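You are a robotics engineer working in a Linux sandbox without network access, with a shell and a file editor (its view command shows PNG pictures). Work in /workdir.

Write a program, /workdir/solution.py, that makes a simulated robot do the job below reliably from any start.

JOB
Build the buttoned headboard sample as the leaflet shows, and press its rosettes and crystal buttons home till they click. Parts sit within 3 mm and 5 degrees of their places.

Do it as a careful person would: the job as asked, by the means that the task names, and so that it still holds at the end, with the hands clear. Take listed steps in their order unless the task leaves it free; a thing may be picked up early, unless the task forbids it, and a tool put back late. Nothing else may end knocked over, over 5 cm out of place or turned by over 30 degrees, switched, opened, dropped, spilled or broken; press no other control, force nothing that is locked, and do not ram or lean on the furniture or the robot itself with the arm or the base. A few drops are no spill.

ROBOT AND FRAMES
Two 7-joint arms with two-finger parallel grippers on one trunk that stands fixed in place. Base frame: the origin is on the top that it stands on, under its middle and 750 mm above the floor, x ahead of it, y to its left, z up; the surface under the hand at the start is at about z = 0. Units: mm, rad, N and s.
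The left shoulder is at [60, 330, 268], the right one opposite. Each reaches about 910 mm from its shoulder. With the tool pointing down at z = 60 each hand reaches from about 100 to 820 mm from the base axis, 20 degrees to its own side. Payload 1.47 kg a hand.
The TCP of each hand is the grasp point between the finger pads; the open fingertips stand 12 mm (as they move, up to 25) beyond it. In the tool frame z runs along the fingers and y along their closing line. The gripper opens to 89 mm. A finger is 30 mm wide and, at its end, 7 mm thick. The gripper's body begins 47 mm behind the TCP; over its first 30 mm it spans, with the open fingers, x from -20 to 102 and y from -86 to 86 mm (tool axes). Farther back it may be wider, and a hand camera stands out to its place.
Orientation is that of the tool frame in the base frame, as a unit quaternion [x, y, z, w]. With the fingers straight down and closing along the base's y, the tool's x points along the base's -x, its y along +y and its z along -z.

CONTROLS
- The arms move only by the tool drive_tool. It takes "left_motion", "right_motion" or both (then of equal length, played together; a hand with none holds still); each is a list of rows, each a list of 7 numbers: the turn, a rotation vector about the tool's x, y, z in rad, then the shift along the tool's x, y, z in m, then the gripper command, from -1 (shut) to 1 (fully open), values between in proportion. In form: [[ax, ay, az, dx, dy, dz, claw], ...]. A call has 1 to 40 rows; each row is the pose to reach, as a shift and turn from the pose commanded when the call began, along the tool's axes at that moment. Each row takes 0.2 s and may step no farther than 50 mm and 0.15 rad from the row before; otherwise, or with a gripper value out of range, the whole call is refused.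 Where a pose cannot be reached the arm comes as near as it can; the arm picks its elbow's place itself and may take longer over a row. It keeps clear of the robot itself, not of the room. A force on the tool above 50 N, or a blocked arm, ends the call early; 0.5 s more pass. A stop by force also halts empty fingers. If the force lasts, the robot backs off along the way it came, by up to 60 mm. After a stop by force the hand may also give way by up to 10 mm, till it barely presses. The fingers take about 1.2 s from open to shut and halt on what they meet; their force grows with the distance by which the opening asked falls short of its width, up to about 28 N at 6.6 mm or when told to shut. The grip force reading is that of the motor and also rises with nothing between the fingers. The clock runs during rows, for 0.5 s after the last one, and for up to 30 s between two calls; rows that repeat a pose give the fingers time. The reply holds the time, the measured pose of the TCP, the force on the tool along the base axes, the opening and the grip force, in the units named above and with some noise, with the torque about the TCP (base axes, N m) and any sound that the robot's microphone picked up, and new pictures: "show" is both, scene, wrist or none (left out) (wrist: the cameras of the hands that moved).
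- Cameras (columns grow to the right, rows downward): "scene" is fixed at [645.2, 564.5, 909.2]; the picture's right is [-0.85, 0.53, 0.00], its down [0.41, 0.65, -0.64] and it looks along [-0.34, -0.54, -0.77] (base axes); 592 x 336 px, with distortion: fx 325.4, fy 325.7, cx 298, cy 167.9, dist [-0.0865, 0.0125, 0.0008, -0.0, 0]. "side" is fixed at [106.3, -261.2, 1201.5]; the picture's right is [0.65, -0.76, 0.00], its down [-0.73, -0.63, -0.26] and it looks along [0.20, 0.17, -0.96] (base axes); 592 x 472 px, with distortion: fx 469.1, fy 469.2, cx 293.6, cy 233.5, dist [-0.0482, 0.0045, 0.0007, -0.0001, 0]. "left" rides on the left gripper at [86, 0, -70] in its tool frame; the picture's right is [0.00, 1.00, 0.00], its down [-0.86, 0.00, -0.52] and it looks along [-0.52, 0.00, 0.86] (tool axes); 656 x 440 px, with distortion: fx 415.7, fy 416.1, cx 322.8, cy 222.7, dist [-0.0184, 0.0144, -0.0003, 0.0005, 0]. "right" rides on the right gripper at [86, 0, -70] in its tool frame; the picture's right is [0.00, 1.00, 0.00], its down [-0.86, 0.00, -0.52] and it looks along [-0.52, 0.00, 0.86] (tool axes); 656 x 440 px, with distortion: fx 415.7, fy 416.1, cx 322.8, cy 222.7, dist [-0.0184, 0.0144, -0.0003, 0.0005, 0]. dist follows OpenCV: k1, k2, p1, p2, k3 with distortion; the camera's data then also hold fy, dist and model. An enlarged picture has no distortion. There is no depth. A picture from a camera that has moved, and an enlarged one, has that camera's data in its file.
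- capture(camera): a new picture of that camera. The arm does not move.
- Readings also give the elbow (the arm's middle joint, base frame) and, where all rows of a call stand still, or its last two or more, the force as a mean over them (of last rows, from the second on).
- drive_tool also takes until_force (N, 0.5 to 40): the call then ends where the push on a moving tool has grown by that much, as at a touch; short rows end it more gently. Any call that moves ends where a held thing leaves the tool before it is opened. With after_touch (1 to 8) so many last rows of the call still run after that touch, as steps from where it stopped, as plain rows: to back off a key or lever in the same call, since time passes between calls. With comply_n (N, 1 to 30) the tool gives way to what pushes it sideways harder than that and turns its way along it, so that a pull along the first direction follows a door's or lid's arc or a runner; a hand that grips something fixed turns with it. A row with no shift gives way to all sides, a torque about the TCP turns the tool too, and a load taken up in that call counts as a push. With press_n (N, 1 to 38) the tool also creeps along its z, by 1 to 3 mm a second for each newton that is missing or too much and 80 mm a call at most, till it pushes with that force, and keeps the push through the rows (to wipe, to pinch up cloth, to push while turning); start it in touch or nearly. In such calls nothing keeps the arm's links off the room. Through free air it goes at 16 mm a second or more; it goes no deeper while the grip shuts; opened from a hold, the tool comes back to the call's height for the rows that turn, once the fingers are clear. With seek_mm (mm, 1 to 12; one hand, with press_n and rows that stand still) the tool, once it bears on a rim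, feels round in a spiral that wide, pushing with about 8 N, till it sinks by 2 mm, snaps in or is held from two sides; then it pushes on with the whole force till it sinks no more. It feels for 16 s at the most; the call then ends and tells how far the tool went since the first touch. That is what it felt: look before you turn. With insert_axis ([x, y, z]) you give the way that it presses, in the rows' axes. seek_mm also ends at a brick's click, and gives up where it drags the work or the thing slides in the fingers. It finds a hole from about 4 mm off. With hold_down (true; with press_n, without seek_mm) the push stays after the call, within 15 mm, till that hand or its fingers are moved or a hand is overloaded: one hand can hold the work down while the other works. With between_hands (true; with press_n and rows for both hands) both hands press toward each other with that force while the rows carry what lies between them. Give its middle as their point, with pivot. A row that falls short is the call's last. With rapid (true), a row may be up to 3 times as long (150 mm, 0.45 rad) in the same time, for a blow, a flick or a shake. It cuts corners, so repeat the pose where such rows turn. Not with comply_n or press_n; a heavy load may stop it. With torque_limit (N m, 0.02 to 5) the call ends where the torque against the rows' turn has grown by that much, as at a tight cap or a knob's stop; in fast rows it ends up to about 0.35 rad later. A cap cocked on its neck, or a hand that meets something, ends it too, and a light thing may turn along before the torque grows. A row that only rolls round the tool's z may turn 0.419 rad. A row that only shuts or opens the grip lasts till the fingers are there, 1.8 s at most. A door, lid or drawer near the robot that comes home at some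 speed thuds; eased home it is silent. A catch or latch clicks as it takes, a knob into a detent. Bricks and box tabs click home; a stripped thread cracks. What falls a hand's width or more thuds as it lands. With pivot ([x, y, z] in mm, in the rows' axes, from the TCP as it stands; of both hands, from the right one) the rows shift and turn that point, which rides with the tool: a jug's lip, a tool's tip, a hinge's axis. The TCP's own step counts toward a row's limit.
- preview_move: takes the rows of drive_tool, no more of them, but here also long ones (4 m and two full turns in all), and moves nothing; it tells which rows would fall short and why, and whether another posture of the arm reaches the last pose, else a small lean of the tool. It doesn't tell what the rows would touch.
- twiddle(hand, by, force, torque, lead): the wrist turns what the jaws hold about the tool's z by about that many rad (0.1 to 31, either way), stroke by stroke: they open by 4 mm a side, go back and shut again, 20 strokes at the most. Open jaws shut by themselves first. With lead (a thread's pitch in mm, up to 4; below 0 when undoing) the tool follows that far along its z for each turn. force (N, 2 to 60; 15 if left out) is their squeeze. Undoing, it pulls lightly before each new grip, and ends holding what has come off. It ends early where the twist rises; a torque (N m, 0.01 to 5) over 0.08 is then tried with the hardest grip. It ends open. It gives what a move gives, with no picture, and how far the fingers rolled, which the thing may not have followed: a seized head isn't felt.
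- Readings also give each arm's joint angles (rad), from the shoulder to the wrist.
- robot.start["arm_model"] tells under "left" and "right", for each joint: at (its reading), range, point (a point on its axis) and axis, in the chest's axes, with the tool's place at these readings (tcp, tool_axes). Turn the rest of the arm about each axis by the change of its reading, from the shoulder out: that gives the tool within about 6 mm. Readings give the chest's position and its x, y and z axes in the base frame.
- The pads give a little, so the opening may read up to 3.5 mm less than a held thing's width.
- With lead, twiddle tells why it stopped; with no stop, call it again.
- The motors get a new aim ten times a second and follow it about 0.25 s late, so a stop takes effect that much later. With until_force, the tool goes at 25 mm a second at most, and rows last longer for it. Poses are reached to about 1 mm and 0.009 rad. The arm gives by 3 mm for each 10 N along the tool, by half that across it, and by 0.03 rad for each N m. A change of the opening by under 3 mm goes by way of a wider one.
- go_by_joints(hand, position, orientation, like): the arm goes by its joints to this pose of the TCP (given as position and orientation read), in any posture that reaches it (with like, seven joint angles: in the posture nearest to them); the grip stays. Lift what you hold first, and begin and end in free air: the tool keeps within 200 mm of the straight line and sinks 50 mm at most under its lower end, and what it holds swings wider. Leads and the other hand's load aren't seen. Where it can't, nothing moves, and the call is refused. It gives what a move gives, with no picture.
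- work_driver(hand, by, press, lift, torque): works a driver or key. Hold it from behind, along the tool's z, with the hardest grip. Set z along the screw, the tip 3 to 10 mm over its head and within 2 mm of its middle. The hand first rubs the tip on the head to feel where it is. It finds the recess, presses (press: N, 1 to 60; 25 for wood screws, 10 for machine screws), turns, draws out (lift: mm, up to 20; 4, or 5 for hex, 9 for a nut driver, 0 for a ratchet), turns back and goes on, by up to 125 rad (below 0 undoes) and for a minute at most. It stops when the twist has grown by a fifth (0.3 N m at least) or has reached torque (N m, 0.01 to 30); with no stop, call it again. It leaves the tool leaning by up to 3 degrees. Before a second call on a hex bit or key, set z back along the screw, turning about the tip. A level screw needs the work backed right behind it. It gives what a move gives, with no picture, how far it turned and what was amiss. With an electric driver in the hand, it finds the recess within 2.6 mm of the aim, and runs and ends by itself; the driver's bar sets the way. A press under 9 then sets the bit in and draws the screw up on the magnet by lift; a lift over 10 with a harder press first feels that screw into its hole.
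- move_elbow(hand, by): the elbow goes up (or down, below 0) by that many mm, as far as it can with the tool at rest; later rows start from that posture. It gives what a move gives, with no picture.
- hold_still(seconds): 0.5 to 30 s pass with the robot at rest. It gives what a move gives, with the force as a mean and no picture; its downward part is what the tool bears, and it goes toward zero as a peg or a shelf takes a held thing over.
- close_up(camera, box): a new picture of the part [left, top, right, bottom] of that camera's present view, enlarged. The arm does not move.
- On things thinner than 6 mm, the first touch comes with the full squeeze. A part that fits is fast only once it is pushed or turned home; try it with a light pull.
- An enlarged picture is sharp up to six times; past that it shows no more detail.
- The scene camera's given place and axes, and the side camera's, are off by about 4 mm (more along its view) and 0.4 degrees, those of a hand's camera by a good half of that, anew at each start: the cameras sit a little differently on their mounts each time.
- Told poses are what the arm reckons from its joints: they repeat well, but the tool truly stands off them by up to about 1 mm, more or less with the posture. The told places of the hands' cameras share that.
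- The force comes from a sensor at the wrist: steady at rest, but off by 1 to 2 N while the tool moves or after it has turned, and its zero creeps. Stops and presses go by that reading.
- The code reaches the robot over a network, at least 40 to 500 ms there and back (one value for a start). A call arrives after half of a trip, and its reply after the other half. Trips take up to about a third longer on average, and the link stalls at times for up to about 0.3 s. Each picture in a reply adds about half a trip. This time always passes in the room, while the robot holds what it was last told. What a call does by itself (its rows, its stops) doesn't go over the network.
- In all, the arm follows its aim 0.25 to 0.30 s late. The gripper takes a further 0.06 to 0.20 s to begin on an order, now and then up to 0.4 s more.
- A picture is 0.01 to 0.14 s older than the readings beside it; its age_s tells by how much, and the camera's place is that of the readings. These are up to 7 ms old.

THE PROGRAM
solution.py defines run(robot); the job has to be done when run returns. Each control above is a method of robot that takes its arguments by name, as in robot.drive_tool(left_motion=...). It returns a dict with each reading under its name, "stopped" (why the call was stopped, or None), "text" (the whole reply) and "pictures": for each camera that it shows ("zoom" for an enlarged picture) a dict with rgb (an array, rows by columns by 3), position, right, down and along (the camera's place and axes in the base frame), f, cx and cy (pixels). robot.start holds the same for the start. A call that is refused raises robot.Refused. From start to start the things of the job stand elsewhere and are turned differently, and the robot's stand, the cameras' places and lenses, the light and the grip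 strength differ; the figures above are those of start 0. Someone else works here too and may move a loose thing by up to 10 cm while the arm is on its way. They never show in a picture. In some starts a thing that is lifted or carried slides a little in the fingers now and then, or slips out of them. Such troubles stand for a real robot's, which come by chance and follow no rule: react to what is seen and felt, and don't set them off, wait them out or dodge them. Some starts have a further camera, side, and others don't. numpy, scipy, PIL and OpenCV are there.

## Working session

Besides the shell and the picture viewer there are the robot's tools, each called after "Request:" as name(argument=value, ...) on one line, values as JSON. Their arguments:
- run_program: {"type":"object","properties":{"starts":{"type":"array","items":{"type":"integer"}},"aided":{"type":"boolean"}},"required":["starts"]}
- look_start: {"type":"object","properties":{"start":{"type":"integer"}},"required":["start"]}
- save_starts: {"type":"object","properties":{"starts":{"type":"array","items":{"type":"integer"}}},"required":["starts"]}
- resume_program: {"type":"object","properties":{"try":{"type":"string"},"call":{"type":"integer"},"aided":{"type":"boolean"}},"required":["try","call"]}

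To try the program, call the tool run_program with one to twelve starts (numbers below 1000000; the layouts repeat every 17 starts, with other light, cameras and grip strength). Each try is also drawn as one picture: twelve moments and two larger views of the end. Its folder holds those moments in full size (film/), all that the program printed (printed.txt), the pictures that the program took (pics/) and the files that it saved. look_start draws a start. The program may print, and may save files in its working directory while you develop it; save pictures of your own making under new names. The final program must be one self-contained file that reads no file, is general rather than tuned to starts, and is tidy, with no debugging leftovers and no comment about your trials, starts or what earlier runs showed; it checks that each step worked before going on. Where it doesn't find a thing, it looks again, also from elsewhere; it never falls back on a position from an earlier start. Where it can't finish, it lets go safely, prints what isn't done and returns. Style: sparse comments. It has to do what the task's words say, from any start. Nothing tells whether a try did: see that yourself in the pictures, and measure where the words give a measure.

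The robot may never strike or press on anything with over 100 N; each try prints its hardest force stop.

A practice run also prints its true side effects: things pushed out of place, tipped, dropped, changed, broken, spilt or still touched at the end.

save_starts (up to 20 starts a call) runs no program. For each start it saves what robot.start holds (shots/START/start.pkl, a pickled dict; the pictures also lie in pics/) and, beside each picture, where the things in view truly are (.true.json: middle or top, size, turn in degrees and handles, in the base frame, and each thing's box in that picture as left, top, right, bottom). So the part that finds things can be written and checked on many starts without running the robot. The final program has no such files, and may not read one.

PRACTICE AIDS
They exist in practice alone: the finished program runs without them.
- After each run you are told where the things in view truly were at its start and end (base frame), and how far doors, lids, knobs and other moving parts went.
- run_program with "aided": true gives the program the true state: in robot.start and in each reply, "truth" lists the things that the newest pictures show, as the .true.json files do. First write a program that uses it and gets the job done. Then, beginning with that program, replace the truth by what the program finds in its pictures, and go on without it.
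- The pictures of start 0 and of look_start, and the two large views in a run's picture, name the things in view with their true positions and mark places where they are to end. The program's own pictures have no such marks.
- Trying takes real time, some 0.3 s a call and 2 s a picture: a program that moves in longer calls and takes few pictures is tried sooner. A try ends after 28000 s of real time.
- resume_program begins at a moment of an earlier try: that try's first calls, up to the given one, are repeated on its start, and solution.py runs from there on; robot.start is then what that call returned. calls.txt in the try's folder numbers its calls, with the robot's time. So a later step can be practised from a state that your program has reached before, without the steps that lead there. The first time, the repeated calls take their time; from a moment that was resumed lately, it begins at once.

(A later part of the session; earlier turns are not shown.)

```bash
cd /workdir; ls; ls dev dev/src; wc -l dev/src/*.py
```

```text
dev
pics
runs
shots
solution.py
start0
dev:
a.png
a.txt
b.png
b.txt
base.py
brief.sh
build.sh
cam.py
collect.py
cover.py
cover2.py
data.py
debug.py
drops.py
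e.sh
ed.py
found0.pkl
found1.pkl
found2.pkl
found3.pkl
found4.pkl
found5.pkl
found6.pkl
found7.pkl
found8.pkl
geo.py
geo2.py
geo3.py
he0.npy
head.py
kin.py
kin0.py
lg.py
m.png
m2.png
m_button0.png
m_button4.png
m_rosette0.png
mont.py
res_button0.pkl
res_long.pkl
res_rosette0.pkl
scenes0.png
scenes1.png
shapefit.py
sol.py
src
src_018
summ.py
t1.py
t10.py
t11.py
t12.py
t13.py
t14.py
t15.py
t16.py
t17.py
t18.py
t19.py
t2.py
t20.py
t21.py
t22.py
t23.py
t24.py
t25.py
t3.py
t4.py
t5.py
t6.py
t7.py
t8.py
t9.py
x_drop.py
x_flip.py
x_near.py
x_rail.py
x_seek.py

dev/src:
a_geometry.py
b_parts.py
c_hand_shape.py
d_view.py
e_fit.py
f_find.py
g_arm.py
h_plan.py
i_hand.py
j_job.py
  111 dev/src/a_geometry.py
  106 dev/src/b_parts.py
   56 dev/src/c_hand_shape.py
   69 dev/src/d_view.py
  187 dev/src/e_fit.py
  225 dev/src/f_find.py
   69 dev/src/g_arm.py
  130 dev/src/h_plan.py
  156 dev/src/i_hand.py
  482 dev/src/j_job.py
 1591 total
```

```bash
cd /workdir; cat dev/src/a_*.py dev/src/b_*.py dev/src/c_*.py
```

```text
"""Builds the buttoned headboard sample: stiles, rails, rosettes, pads and crystal buttons, in the leaflet's order."""
from dataclasses import dataclass
from functools import cached_property, lru_cache
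from itertools import islice, product

import cv2
import numpy as np
from numpy.lib.stride_tricks import sliding_window_view
from scipy.ndimage import gaussian_filter1d, maximum_filter1d
from scipy.optimize import differential_evolution, least_squares, linear_sum_assignment
from scipy.spatial.transform import Rotation

PI = np.pi


# ---------------------------------------------------------------- poses

def rz(a):
    c, s, o = np.cos(a), np.sin(a), np.zeros(np.shape(a))
    return np.stack([c, -s, o, s, c, o, o, o, o + 1], -1).reshape(np.shape(a) + (3, 3))


def ry(a):
    c, s, o = np.cos(a), np.sin(a), np.zeros(np.shape(a))
    return np.stack([c, o, s, o, o + 1, o, -s, o, c], -1).reshape(np.shape(a) + (3, 3))


def wrap(a):
    return (a + PI) % (2 * PI) - PI


def pose(p=(0, 0, 0), R=np.eye(3)):
    T = np.eye(4)
    T[:3, :3], T[:3, 3] = R, p
    return T


def flat(x, y, z=0.0, yaw=0.0):
    return pose((x, y, z), rz(yaw))


def twist(d):
    return pose(d[:3], Rotation.from_rotvec(d[3:]).as_matrix())


def square_up(axes):
    u, _, vt = np.linalg.svd(np.array(axes, float).T)
    return u @ vt


def inv(T):
    return pose(-T[:3, :3].T @ T[:3, 3], T[:3, :3].T)


def apply(T, P):
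    return np.asarray(P, float) @ T[:3, :3].T + T[:3, 3]


def raised(T, by):
    return pose((0, 0, by)) @ T


def yaw_of(T):
    return np.arctan2(T[1, 0], T[0, 0])


def turn_between(A, B):
    return Rotation.from_matrix(A[:3, :3].T @ B[:3, :3]).as_rotvec()


def apart(A, B):
    return np.linalg.norm(A[:2, 3] - B[:2, 3])


def downward(yaw, tilt=0.0):
    """Tool axes with the fingers down; a positive tilt lowers the camera."""
    return rz(yaw) @ ry(-tilt) @ np.diag([-1.0, 1.0, -1.0])


def box(xs, ys, zs):
    return np.array(list(product(xs, ys, zs)), float)


def lattice(spans, step):
    return box(*[np.linspace(a, b, int(np.ceil(abs(b - a) / step)) + 1) for a, b in spans])


def slab(length, width, *zs):
    return box((-length / 2, length / 2), (-width / 2, width / 2), zs)


def ring(r, z, x=0.0, y=0.0, n=24):
    a = np.arange(n) * 2 * PI / n
    return np.stack([x + r * np.cos(a), y + r * np.sin(a), np.full(n, float(z))], 1)


def unit(v):
    return v / (np.linalg.norm(v, axis=-1, keepdims=True) + 1e-9)


def directions(count):
    """Evenly spread over a ball, from straight up to straight down."""
    k = np.arange(count)
    z = 1 - 2 * k / (count - 1)
    return np.stack([np.sqrt(1 - z * z) * np.cos(2.4 * k), np.sqrt(1 - z * z) * np.sin(2.4 * k), z], 1)


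def turned(*profile, x=0.0, y=0.0):
    return np.vstack([ring(r, z, x, y) for r, z in profile])


# ---------------------------------------------------------------- the parts

@dataclass
class Shape:
    """A thing in its own axes (origin under its middle, x along it): convex solids, rims (x, y, z, radius) and creases."""
    solids: tuple = ()
    rims: tuple = ()
    creases: tuple = ()

    @cached_property
    def points(self):
        return np.vstack(self.solids)

    @cached_property
    def size(self):
        return np.ptp(self.points, axis=0)

    @cached_property
    def bounds(self):
        """For each solid its box's middle, half size and the radius of its upright edges."""
        halves = [np.ptp(solid, axis=0) / 2 for solid in self.solids]
        return [(solid.min(0) + half, half, half[0] * (len(solid) >= 48)) for solid, half in zip(self.solids, halves)]

    @cached_property
    def cloud(self):
        cuts = [lattice(zip(middle - half, middle + half), 12) for middle, half, radius in self.bounds if not radius]
        return np.vstack(cuts or [self.points[::2]])


def round_crease(r, z, facing):
    """Points on a circular edge, its directions there, and which way (outward, upward) the surface faces."""
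    points = ring(r, z, n=24 if r < 8 else 48)
    return np.stack([points, points * (1, 1, 0) @ rz(PI / 2).T / r, ring(*facing, n=len(points))])


def crystal_cut(girdle, star, table, apex):
    """The same for the edges between a crystal's facets."""
    a, b, c = ring(*girdle, n=12), ring(*star, n=24)[1::2], ring(*table, n=12)
    before = np.roll(b, 1, 0)
    edges = [(a, np.roll(a, 1, 0), 3), (a, b, 3), (a, before, 3), (b, before, 4), (c, b, 1), (c, before, 1),
             (c, np.roll(c, 1, 0), 2), (c, (0, 0, apex), 1)]
    marks = [(p + (q - p) * (k + 0.7) / (n + 0.4), q - p) for p, q, n in edges for k in range(n)]
    points, along = (np.vstack(column) for column in zip(*marks))
    return np.stack([points, unit(along), unit(points - (0, 0, 28))])


BOARD_TOP, FRAME_TOP, DOWEL_TOP, PAD_TOP, PAD_DIMPLE, BUTTON_HEAD = 18.0, 36.0, 47.0, 43.0, 19.3, 40.25
DOWELS = list(product((-99.0, 99.0), (-129.0, 129.0)))
SOCKETS = list(product((38.0, -38.0), (-84.75, -28.25, 28.25, 84.75)))
PAD = Shape((np.vstack([slab(163, 56, 0), slab(161, 56, 15.2), slab(161, 53, 17.5), slab(156, 41, 22.5), slab(146, 32, 25)]),),
            ((-38, 0, PAD_DIMPLE, 4.65), (38, 0, PAD_DIMPLE, 4.65)))
BUTTON = (turned((7.5, 31), (15, 37), (15, 43.5), (10.3, 47.4), (4.9, 49.6)), turned((2.9, 0), (2.9, 31)))
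SHAPES = {
    'board': Shape((slab(230, 290, 1, BOARD_TOP),), tuple((x, y, BOARD_TOP, 3.5) for x, y in SOCKETS)),
    'dowel': Shape((turned((4, BOARD_TOP), (4, DOWEL_TOP - 3), (2.5, DOWEL_TOP)),)),
    'stile': Shape((slab(230, 32, 0, 9), slab(166, 32, 9, 18)), ((-99, 0, 9, 5), (99, 0, 9, 5))),
    'rail': Shape((slab(290, 32, 9, 18), slab(226, 32, 0, 9)), ((-129, 0, 18, 5), (129, 0, 18, 5))),
    'rosette': Shape((turned((14, 0), (14, 12.5), (13.6, 14), (11, 14.8), (2, 18)),),
                     ((0, 0, 14, 13.6), (0, 0, 14.8, 11), (0, 0, 13.6, 9)),
                     (round_crease(14, 0, (0.7, -0.7)), round_crease(4.3, 0, (0, -1)))),
    'pink pad': PAD,
    'teal pad': PAD,
    'button': Shape(BUTTON, ((0, 0, 43.5, 15), (0, 0, 43.5, 13.8))),
    'crystal': Shape(BUTTON, ((0, 0, 43.5, 15),),
                     (crystal_cut((14.3, 43.3), (10.5, 47.4), (5, 49.6), 50.2), round_crease(15, 37, (0.9, -0.43)),
                      round_crease(2.9, 0, (0, -1)))),
    'holder': Shape((slab(350, 40, 1, 26.5),), tuple((44 * i - 154, 0, 26.5, 4) for i in range(8))),
    'leaflet': Shape((box((0, 3), (-210, 210), (0, 310)),)),
    'arm base': Shape((turned((66, 0), (66, 330)), box((-125, -40), (-16, 16), (20, 60)))),
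    'mast foot': Shape((turned((46, 0), (46, 102)), box((-130, 71), (-26, 26), (102, 122)))),
    'mast': Shape((turned((24, 0), (24, 700)),)),
    'wall': Shape((box((0, 300), (-2000, 2000), (-100, 1500)),)),
}
BARS, ROUND = ('stile', 'rail'), ('rosette', 'button')


@dataclass(eq=False)
class Part:
    kind: str
    T: np.ndarray
    score: float = 0.0

    @property
    def shape(self):
        return SHAPES[self.kind]

    @property
    def middle(self):
        return apply(self.T, (0, 0, BUTTON_HEAD if self.shape.solids is BUTTON else self.shape.size[2] / 2))

    @property
    def lean(self):
        return np.arccos(np.clip(self.T[2, 2], -1, 1))


# Where each part belongs in the board's axes, in the leaflet's order.
SEATS = ([Part('stile', flat(0, y, BOARD_TOP)) for y in (129, -129)]
         + [Part('rail', flat(x, 0, BOARD_TOP, PI / 2)) for x in (99, -99)]
         + [Part('rosette', flat(x, y, FRAME_TOP)) for x, y in DOWELS]
         + [Part('pink pad', flat(0, y, BOARD_TOP)) for y in (84.75, -84.75)]
         + [Part('teal pad', flat(0, y, BOARD_TOP)) for y in (28.25, -28.25)]
         + [Part('button', flat(x, y, 6)) for x, y in SOCKETS])
ROBOT = [Part('arm base', flat(60, 330)), Part('arm base', flat(60, -330)), Part('mast foot', flat(0, 0)),
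         Part('mast', pose((0, 0, 120), ry(-0.33)))]


# ---------------------------------------------------------------- the hand's shape, and room for it

MOUNT = pose((85.7, 0, -70.26), square_up([(0, 1, 0), (-0.856, 0, -0.517), (-0.517, 0, 0.856)]))
FULL_OPENING, FINGER_HALF = 89.0, 15.5


def fingertip(opening):
    """How far the fingertips stand beyond the TCP; they swing on links 55 mm long."""
    return np.sqrt(55.0 ** 2 - (opening / 2 - 9.0) ** 2) - 30.0


def finger_blocks(opening, layers=((FINGER_HALF, 7.5, 0, 50), (9, 15, 9, 55))):
    tip = fingertip(opening)
    return [((-half, half), (side * opening / 2, side * (opening / 2 + thick)), (tip - top, tip - low))
            for side in (-1, 1) for half, thick, low, top in layers]


@lru_cache(None)
def finger_points(opening):
    return np.vstack([lattice(block, 8) for block in finger_blocks(opening)])


@lru_cache(None)
def body_points(opening):
    blocks = finger_blocks(opening, ((17, 26, 46, 70),)) + [
        ((-20, 20), (-60, 60), (-77, -47)), ((-36, 36), (-52, 52), (-150, -77)), ((62, 103), (-23, 23), (-100, -59))]
    return np.vstack([lattice(block, 24) for block in blocks] + [turned((45, -130), (58, -170), (58, -230), (58, -290))[::2]])


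class Obstacles:
    def __init__(self, parts):
        solids = [(inv(part.T @ pose(middle)), half, radius) for part in parts for middle, half, radius in part.shape.bounds]
        self.into, self.half, self.radius = (np.array(column) for column in zip(*solids))

    def distances(self, points, which):
        into, radius = self.into[which], self.radius[which, None]
        out = np.abs(points @ into[:, :3, :3].transpose(0, 2, 1) + into[:, None, :3, 3]) - self.half[which, None]
        x, y, z = out[..., 0] + radius, out[..., 1] + radius, out[..., 2]
        side = np.hypot(np.maximum(x, 0), np.maximum(y, 0)) + np.minimum(np.maximum(x, y), 0) - radius
        return np.hypot(np.maximum(side, 0), np.maximum(z, 0)) + np.minimum(np.maximum(side, z), 0)

    def gap(self, points):
        """How near the points come to any obstacle; 40 mm counts as far."""
        middle = points.mean(0)
        near = self.distances(middle[None], slice(None))[:, 0] < np.linalg.norm(points - middle, axis=1).max() + 40
        return self.distances(points, near).min(initial=40.0)

    def hand_gap(self, T, opening):
        """Room for the hand at T; its body needs more of it than the fingers do."""
        body = apply(T, body_points(opening))
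        return min(self.gap(apply(T, finger_points(opening))), self.gap(body) - 3, body[:, 2].min() - 8)


COLUMNS = Obstacles(ROBOT)
```

```bash
cd /workdir; cat dev/src/d_*.py dev/src/e_*.py
```

```text
# ---------------------------------------------------------------- pictures

class View:
    """A hand camera's picture. `offset` (how the camera truly sits on its mount) is shared with the hand."""

    def __init__(self, picture, offset, opening):
        self.rgb, self.offset, self.opening = picture['rgb'], offset, opening
        self.told = pose(picture['position'], square_up([picture[k] for k in ('right', 'down', 'along')]))
        self.tool = self.told @ inv(MOUNT)
        self.f = np.array([picture['f'], picture.get('fy', picture['f'])])
        self.centre = np.array([picture['cx'], picture['cy']])
        self.lens = picture.get('dist', np.zeros(5))
        self.layers = {}

    @property
    def T(self):
        return self.told @ self.offset

    def pix(self, X):
        d = apply(inv(self.T), X)
        depth = np.maximum(d[..., 2], 5.0)
        x, y = d[..., 0] / depth, d[..., 1] / depth
        k1, k2, p1, p2, k3 = self.lens
        r = np.minimum(x * x + y * y, 1.5)
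        gain = 1 + r * (k1 + r * (k2 + r * k3))
        x1, y1 = np.clip(x, -1.2, 1.2), np.clip(y, -1.2, 1.2)
        bent = np.stack([x * gain + 2 * p1 * x1 * y1 + p2 * (r + 2 * x1 * x1),
                         y * gain + p1 * (r + 2 * y1 * y1) + 2 * p2 * x1 * y1], -1)
        return bent * self.f + self.centre

    def hull(self, X):
        return cv2.convexHull(np.clip(self.pix(X), -20000, 20000).astype(np.float32))[:, 0]

    @cached_property
    def clear(self):
        """Where the picture shows the room and not the fingers."""
        mask = np.full(self.rgb.shape[:2], 255, np.uint8)
        for block in finger_blocks(self.opening):
            cv2.fillConvexPoly(mask, np.round(self.hull(apply(self.tool, box(*block)))).astype(np.int32), 0)
        return cv2.erode(mask, np.ones((7, 7)), borderValue=0)

    @cached_property
    def tones(self):
        """Per pixel: log brightness, and how much redder and yellower it is than the grey table."""
        r, g, b = np.log(cv2.GaussianBlur(self.rgb.astype(np.float32), (0, 0), 0.7) + 8).transpose(2, 0, 1)
        tint = cv2.GaussianBlur(np.dstack([r - g, g - b]), (0, 0), 1) - np.float32([0.035, 0.08])
        grey = (np.abs(tint) < (0.06, 0.09)).all(2) & (g > 4.2) & (r < 5.5)
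        if grey.mean() > 0.05:
            tint -= np.median(tint[grey], axis=0)
        return np.float16((r + g + b) / 3), np.float16(tint)


@lru_cache(10)
def slopes(view):
    """The picture's gradients along its columns and rows, in brightness and two colour differences."""
    fine, level = (cv2.GaussianBlur(view.rgb.astype(np.float32), (0, 0), blur) + 8 for blur in (0.6, 5))
    mix = np.float32([[1 / 3, 1 / 3, 1 / 3], [2, -2, 0], [0, 2, -2]])
    return [cv2.transform(cv2.Sobel(fine, cv2.CV_32F, dx, 1 - dx) / (8 * level), mix) for dx in (1, 0)]


def sample(image, uv):
    """The image's values at the pixels uv; bytes come as shares of one."""
    uv = np.asarray(uv, np.float32)
    if not len(uv):
        return np.zeros((0, 1) + image.shape[2:])
    values = cv2.remap(image, uv if uv.ndim == 3 else uv[:, None], None, cv2.INTER_LINEAR)
    return values / np.float32(255) if image.dtype == np.uint8 else values


# ---------------------------------------------------------------- fitting outlines to pictures

def within(hull, uv, margin):
    side = np.roll(hull, -1, 0) - hull
    outward = unit(side[:, ::-1] * (1, -1))
    return (uv @ outward.T - (hull * outward).sum(1)).max(1) < margin


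def hidden(view, P, other):
    """Which of the points lie behind the other thing."""
    behind = np.zeros(len(P), bool)
    eye, local = apply(inv(other.T), view.T[:3, 3]), apply(inv(other.T), P)
    for solid, (middle, half, _) in zip(other.shape.solids, other.shape.bounds):
        cuts = (np.array([middle - half - 1, middle + half + 1])[:, None] - eye) / (local - eye + 1e-9)
        enter, leave = cuts.min(0).max(1), cuts.max(0).min(1)
        crossed = (enter < np.minimum(leave, 1)) & (leave > 0)
        if crossed.any():
            solid = apply(other.T, solid)
            behind |= crossed & (P[:, 2] < solid[:, 2].max() - 1) & within(view.hull(solid), view.pix(P), 2)
    return behind


def outline(view, part, others=()):
    """Points on the part's visible silhouette and rims, and the picture's normals there."""
    solids = [apply(part.T, solid) for solid in part.shape.solids]
    points, tangents, eye = [], [], apply(inv(part.T), view.T[:3, 3])
    for solid in solids:
        uv = view.pix(solid).astype(np.float32)
        a = cv2.convexHull(uv, returnPoints=False)[:, 0]
        b = np.roll(a, -1)
        way = np.r_[0, np.cumsum(np.linalg.norm(uv[b] - uv[a], axis=1).clip(1e-3, 900))]
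        at = np.interp(np.arange(1, way[-1], np.clip(way[-1] / 160, 2, 7)), way, np.arange(len(way)))
        i = at.astype(int)
        along = solid[b[i]] - solid[a[i]]
        P = solid[a[i]] + (at - i)[:, None] * along
        shown = np.ones(len(P), bool)
        for other, own in zip(solids, part.shape.solids):
            if other is not solid:
                in_front = np.maximum((P - part.T[:3, 3]) @ part.T[:3, 2], eye[2]) < own[:, 2].min() - 9.5
                shown &= in_front | ~within(view.hull(other), view.pix(P), -0.3)
        points.append(P[shown])
        tangents.append(along[shown])
    if part.T[:3, 2] @ (view.T[:3, 3] - part.middle) > 0:
        for x, y, z, r in part.shape.rims:
            spokes = ring(1, 0, n=24 if r < 8 else 48)
            for solid, own in zip(solids, part.shape.solids):
                if own[:, 2].min() >= z:
                    spokes = spokes[~within(view.hull(solid), view.pix(apply(part.T, (x, y, z) + r * spokes)), 2)]
            points.append(apply(part.T, (x, y, z) + r * spokes))
            tangents.append(spokes @ (part.T[:3, :3] @ rz(PI / 2)).T)
    for P, along, facing in part.shape.creases:
        shown = (unit(eye - P) * facing).sum(1) > 0.15
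        points.append(apply(part.T, P[shown]))
        tangents.append(along[shown] @ part.T[:3, :3].T)
    P, along = np.vstack(points + [np.zeros((0, 3))]), np.vstack(tangents + [np.zeros((0, 3))])
    uv = view.pix(P)
    shown = sample(view.clear, uv)[:, 0] > 0.99
    for other in others:
        if other is not part and apart(other.T, part.T) < 60 + (other.shape.size.max() + part.shape.size.max()) / 2:
            shown &= ~hidden(view, P, other)
    along = view.pix(P + 0.1 * unit(along)) - uv
    return P[shown], unit(along[shown, ::-1] * (1, -1))


def edge_strength(view, at, normals):
    """How strongly the picture changes along the normals, at a table of pixels."""
    gx, gy = (sample(slope, at) for slope in slopes(view))
    across = ((gx * normals[..., :1] + gy * normals[..., 1:]) ** 2).sum(2)
    return across ** 1.5 / ((gx * gx + gy * gy).sum(2) + 1e-9)


def read_edges(views, parts, others, frame, span, reach):
    """For outline points: pixels moved by each freedom of `frame`, and the edge profile across the outline."""
    rates, profiles = [np.zeros((0, len(np.flatnonzero(span))))], [np.zeros((0, len(reach)))]
    for view, part in product(views, parts):
        P, normals = outline(view, part, others)
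        if len(P):
            uv = view.pix(P)
            nudges = [frame @ twist(0.01 * step) @ inv(frame) for step in np.diag(span) if step.any()]
            rates.append(np.stack([((view.pix(apply(D, P)) - uv) * normals).sum(1) * 100 for D in nudges], 1))
            profiles.append(edge_strength(view, uv[:, None] + reach[:, None] * normals[:, None], normals[:, None]))
    return np.vstack(rates), np.vstack(profiles)


def search_edges(rates, profiles):
    """The move, in units of the span, that lays most of the outline on edges."""
    rng, middle = np.random.default_rng(0), profiles.shape[1] // 2
    votes = profiles / (profiles + 0.03)
    best = np.zeros(rates.shape[1])
    spread = np.sqrt((rates ** 2).sum(1).mean())
    for scale in (1.0, 0.4, 0.15):
        field = gaussian_filter1d(votes, max(0.6, 0.09 * scale * spread), axis=1, mode='constant')
        moves = best + scale * rng.uniform(-1, 1, (1200, len(best))) * np.linspace(0, 1, 1200)[:, None] ** 0.15
        at = np.clip(np.rint(rates @ moves.T).astype(int) + middle, 0, 2 * middle)
        best = moves[(np.take_along_axis(field, at, 1).mean(0) - 0.01 * (moves ** 2).mean(1)).argmax()]
    return best


def fit(views, parts, span, others=(), frame=None, search=True):
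    """Moves the parts as one onto the pictures' edges, by about `span` (shift and turn in `frame`) at the most.

    Returns the move, the share of the outline that then lies on edges, and the number of outline points in view.
    """
    frame = pose(parts[0].middle) if frame is None else frame
    span, moved, share, count = np.array(span, float), np.zeros(6), 0.0, 0
    near = np.arange(-2.5, 2.6, 0.5)
    for stage in range(0 if search else 1, 4):
        D = frame @ twist(moved) @ inv(frame)
        shifted = {part: Part(part.kind, D @ part.T) for part in parts}
        rates, profiles = read_edges(views, shifted.values(), [shifted.get(p, p) for p in others], D @ frame, span,
                                     near if stage else np.arange(-48.0, 49))
        count = len(rates)
        if count < 20:
            return np.eye(4), 0.0, count
        if stage == 0:
            step = search_edges(rates[::1 + count // 700], profiles[::1 + count // 700])
        else:
            peak = (profiles * np.exp(-near ** 2 / 18))[:, 1:-1].argmax(1) + 1
            a, b, c = (profiles[np.arange(count), peak + k] for k in (-1, 0, 1))
            gap = near[peak] + 0.25 * np.clip((c - a) / np.maximum(2 * b - a - c, 1e-6), -1, 1)
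            trust = b ** 2 / (b ** 2 + 0.02 ** 2) * ((b >= a) & (b >= c))
            step = np.zeros(rates.shape[1])
            for _ in range(6):
                weight = trust / (1 + ((gap - rates @ step) / 0.7) ** 2)
                step = np.linalg.solve(rates.T @ (rates * weight[:, None]) + 4 * np.eye(len(step)),
                                       rates.T @ (weight * gap) - 4 * moved[span > 0] / span[span > 0])
            share = np.mean(trust / (1 + ((gap - rates @ step) / 1.5) ** 4))
        moved[span > 0] += step * span[span > 0]
    return frame @ twist(moved) @ inv(frame), share, count


def standing(kind, middle, axis, spin=0.0):
    """A round part with its middle here and this axis."""
    lean, toward = np.arccos(np.clip(axis[2], -1, 1)), np.arctan2(axis[1], axis[0])
    return Part(kind, pose(middle, rz(toward) @ ry(lean) @ rz(spin - toward)) @ pose(-Part(kind, np.eye(4)).middle))


def edge_matcher(view, middle, shifts, pitch=0.5):
    """Gives a function that sums the edges along a small part's outline, for each shift of the part from `middle`."""
    centre = view.pix(middle)
    pixels = np.linalg.norm(view.pix(middle + pitch * view.T[:3, 0]) - centre)
    cells = np.rint((view.pix(middle + shifts) - centre) / pixels).astype(int)
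    slide, room = np.abs(cells).max(), int(50 / pitch)
    at = centre + np.mgrid[-slide - room:slide + room + 1, -slide - room:slide + room + 1].T * pixels
    field = np.array([edge_strength(view, at, normal[:2]) for normal in ring(1, 0, n=16)[:8]], np.float32)
    field = np.array([cv2.GaussianBlur(layer / (layer + 0.03), (0, 0), 1.1) for layer in field]) * sample(view.clear, at)
    windows = sliding_window_view(field - field.mean(0), (2 * slide + 1,) * 2, (1, 2))

    def match(part):
        P, normals = outline(view, part)
        turn = np.rint(np.arctan2(*normals.T[::-1]) * 8 / PI).astype(int) % 8
        u, v = np.clip(np.rint((view.pix(P) - centre) / pixels).astype(int) + room, 0, 2 * room).T
        return windows[turn, v, u].sum(0)[tuple((cells + slide).T[::-1])], len(P)
    return match


def seek(views, kind, middle, axes, shifts):
    """Matches a round part to the pictures with each of the axes; gives the scored poses, the best first."""
    matchers, matches = [edge_matcher(view, middle, shifts) for view in views], []
    for axis in axes:
        for spin in np.arange(4 if kind == 'crystal' and axis[2] > -0.2 else 1) * PI / 24:
            sums, counts = zip(*(match(standing(kind, middle, axis, spin)) for match in matchers))
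            scores = sum(sums) / np.sqrt(len(views) * 200 * max(sum(counts), 1))
            matches.append(standing(kind, middle + shifts[scores.argmax()], axis, spin))
            matches[-1].score = scores.max()
    return sorted(matches, key=lambda match: -match.score)


def axes_near(axis, angle, step):
    axes = directions(int(4 * PI / step ** 2))
    return axes[axes @ axis > np.cos(angle)]


def any_round_pose(views, guess, others):
    """How a round part near the guess lies, whichever way that is."""
    kind = 'crystal' if guess.kind == 'button' else guess.kind
    matches, fits = seek(views, kind, guess.middle, directions(300), lattice([(-22, 22)] * 3, 1.3)), []
    for _ in range(3):
        axis = matches[0].T[:3, 2]
        part = seek(views, kind, matches[0].middle, axes_near(axis, 0.25, 0.08), lattice([(-7, 7)] * 3, 0.6))[0]
        D, share, _ = fit(views, [part], (1.5, 1.5, 1.5, 0.08, 0.08, 0.05), others, pose(part.middle, part.T[:3, :3]), False)
        fits.append(Part(guess.kind, D @ part.T, share * np.sqrt(part.score / (0.16 if kind == 'crystal' else 0.3))))
        matches = [match for match in matches if match.T[:3, 2] @ axis < 0.9]
        trace('   round', fits[-1].middle, 'lean %.0f match %.3f share %.2f' % (np.degrees(part.lean), part.score, share))  #dbg
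    return max(fits, key=lambda part: part.score)
```

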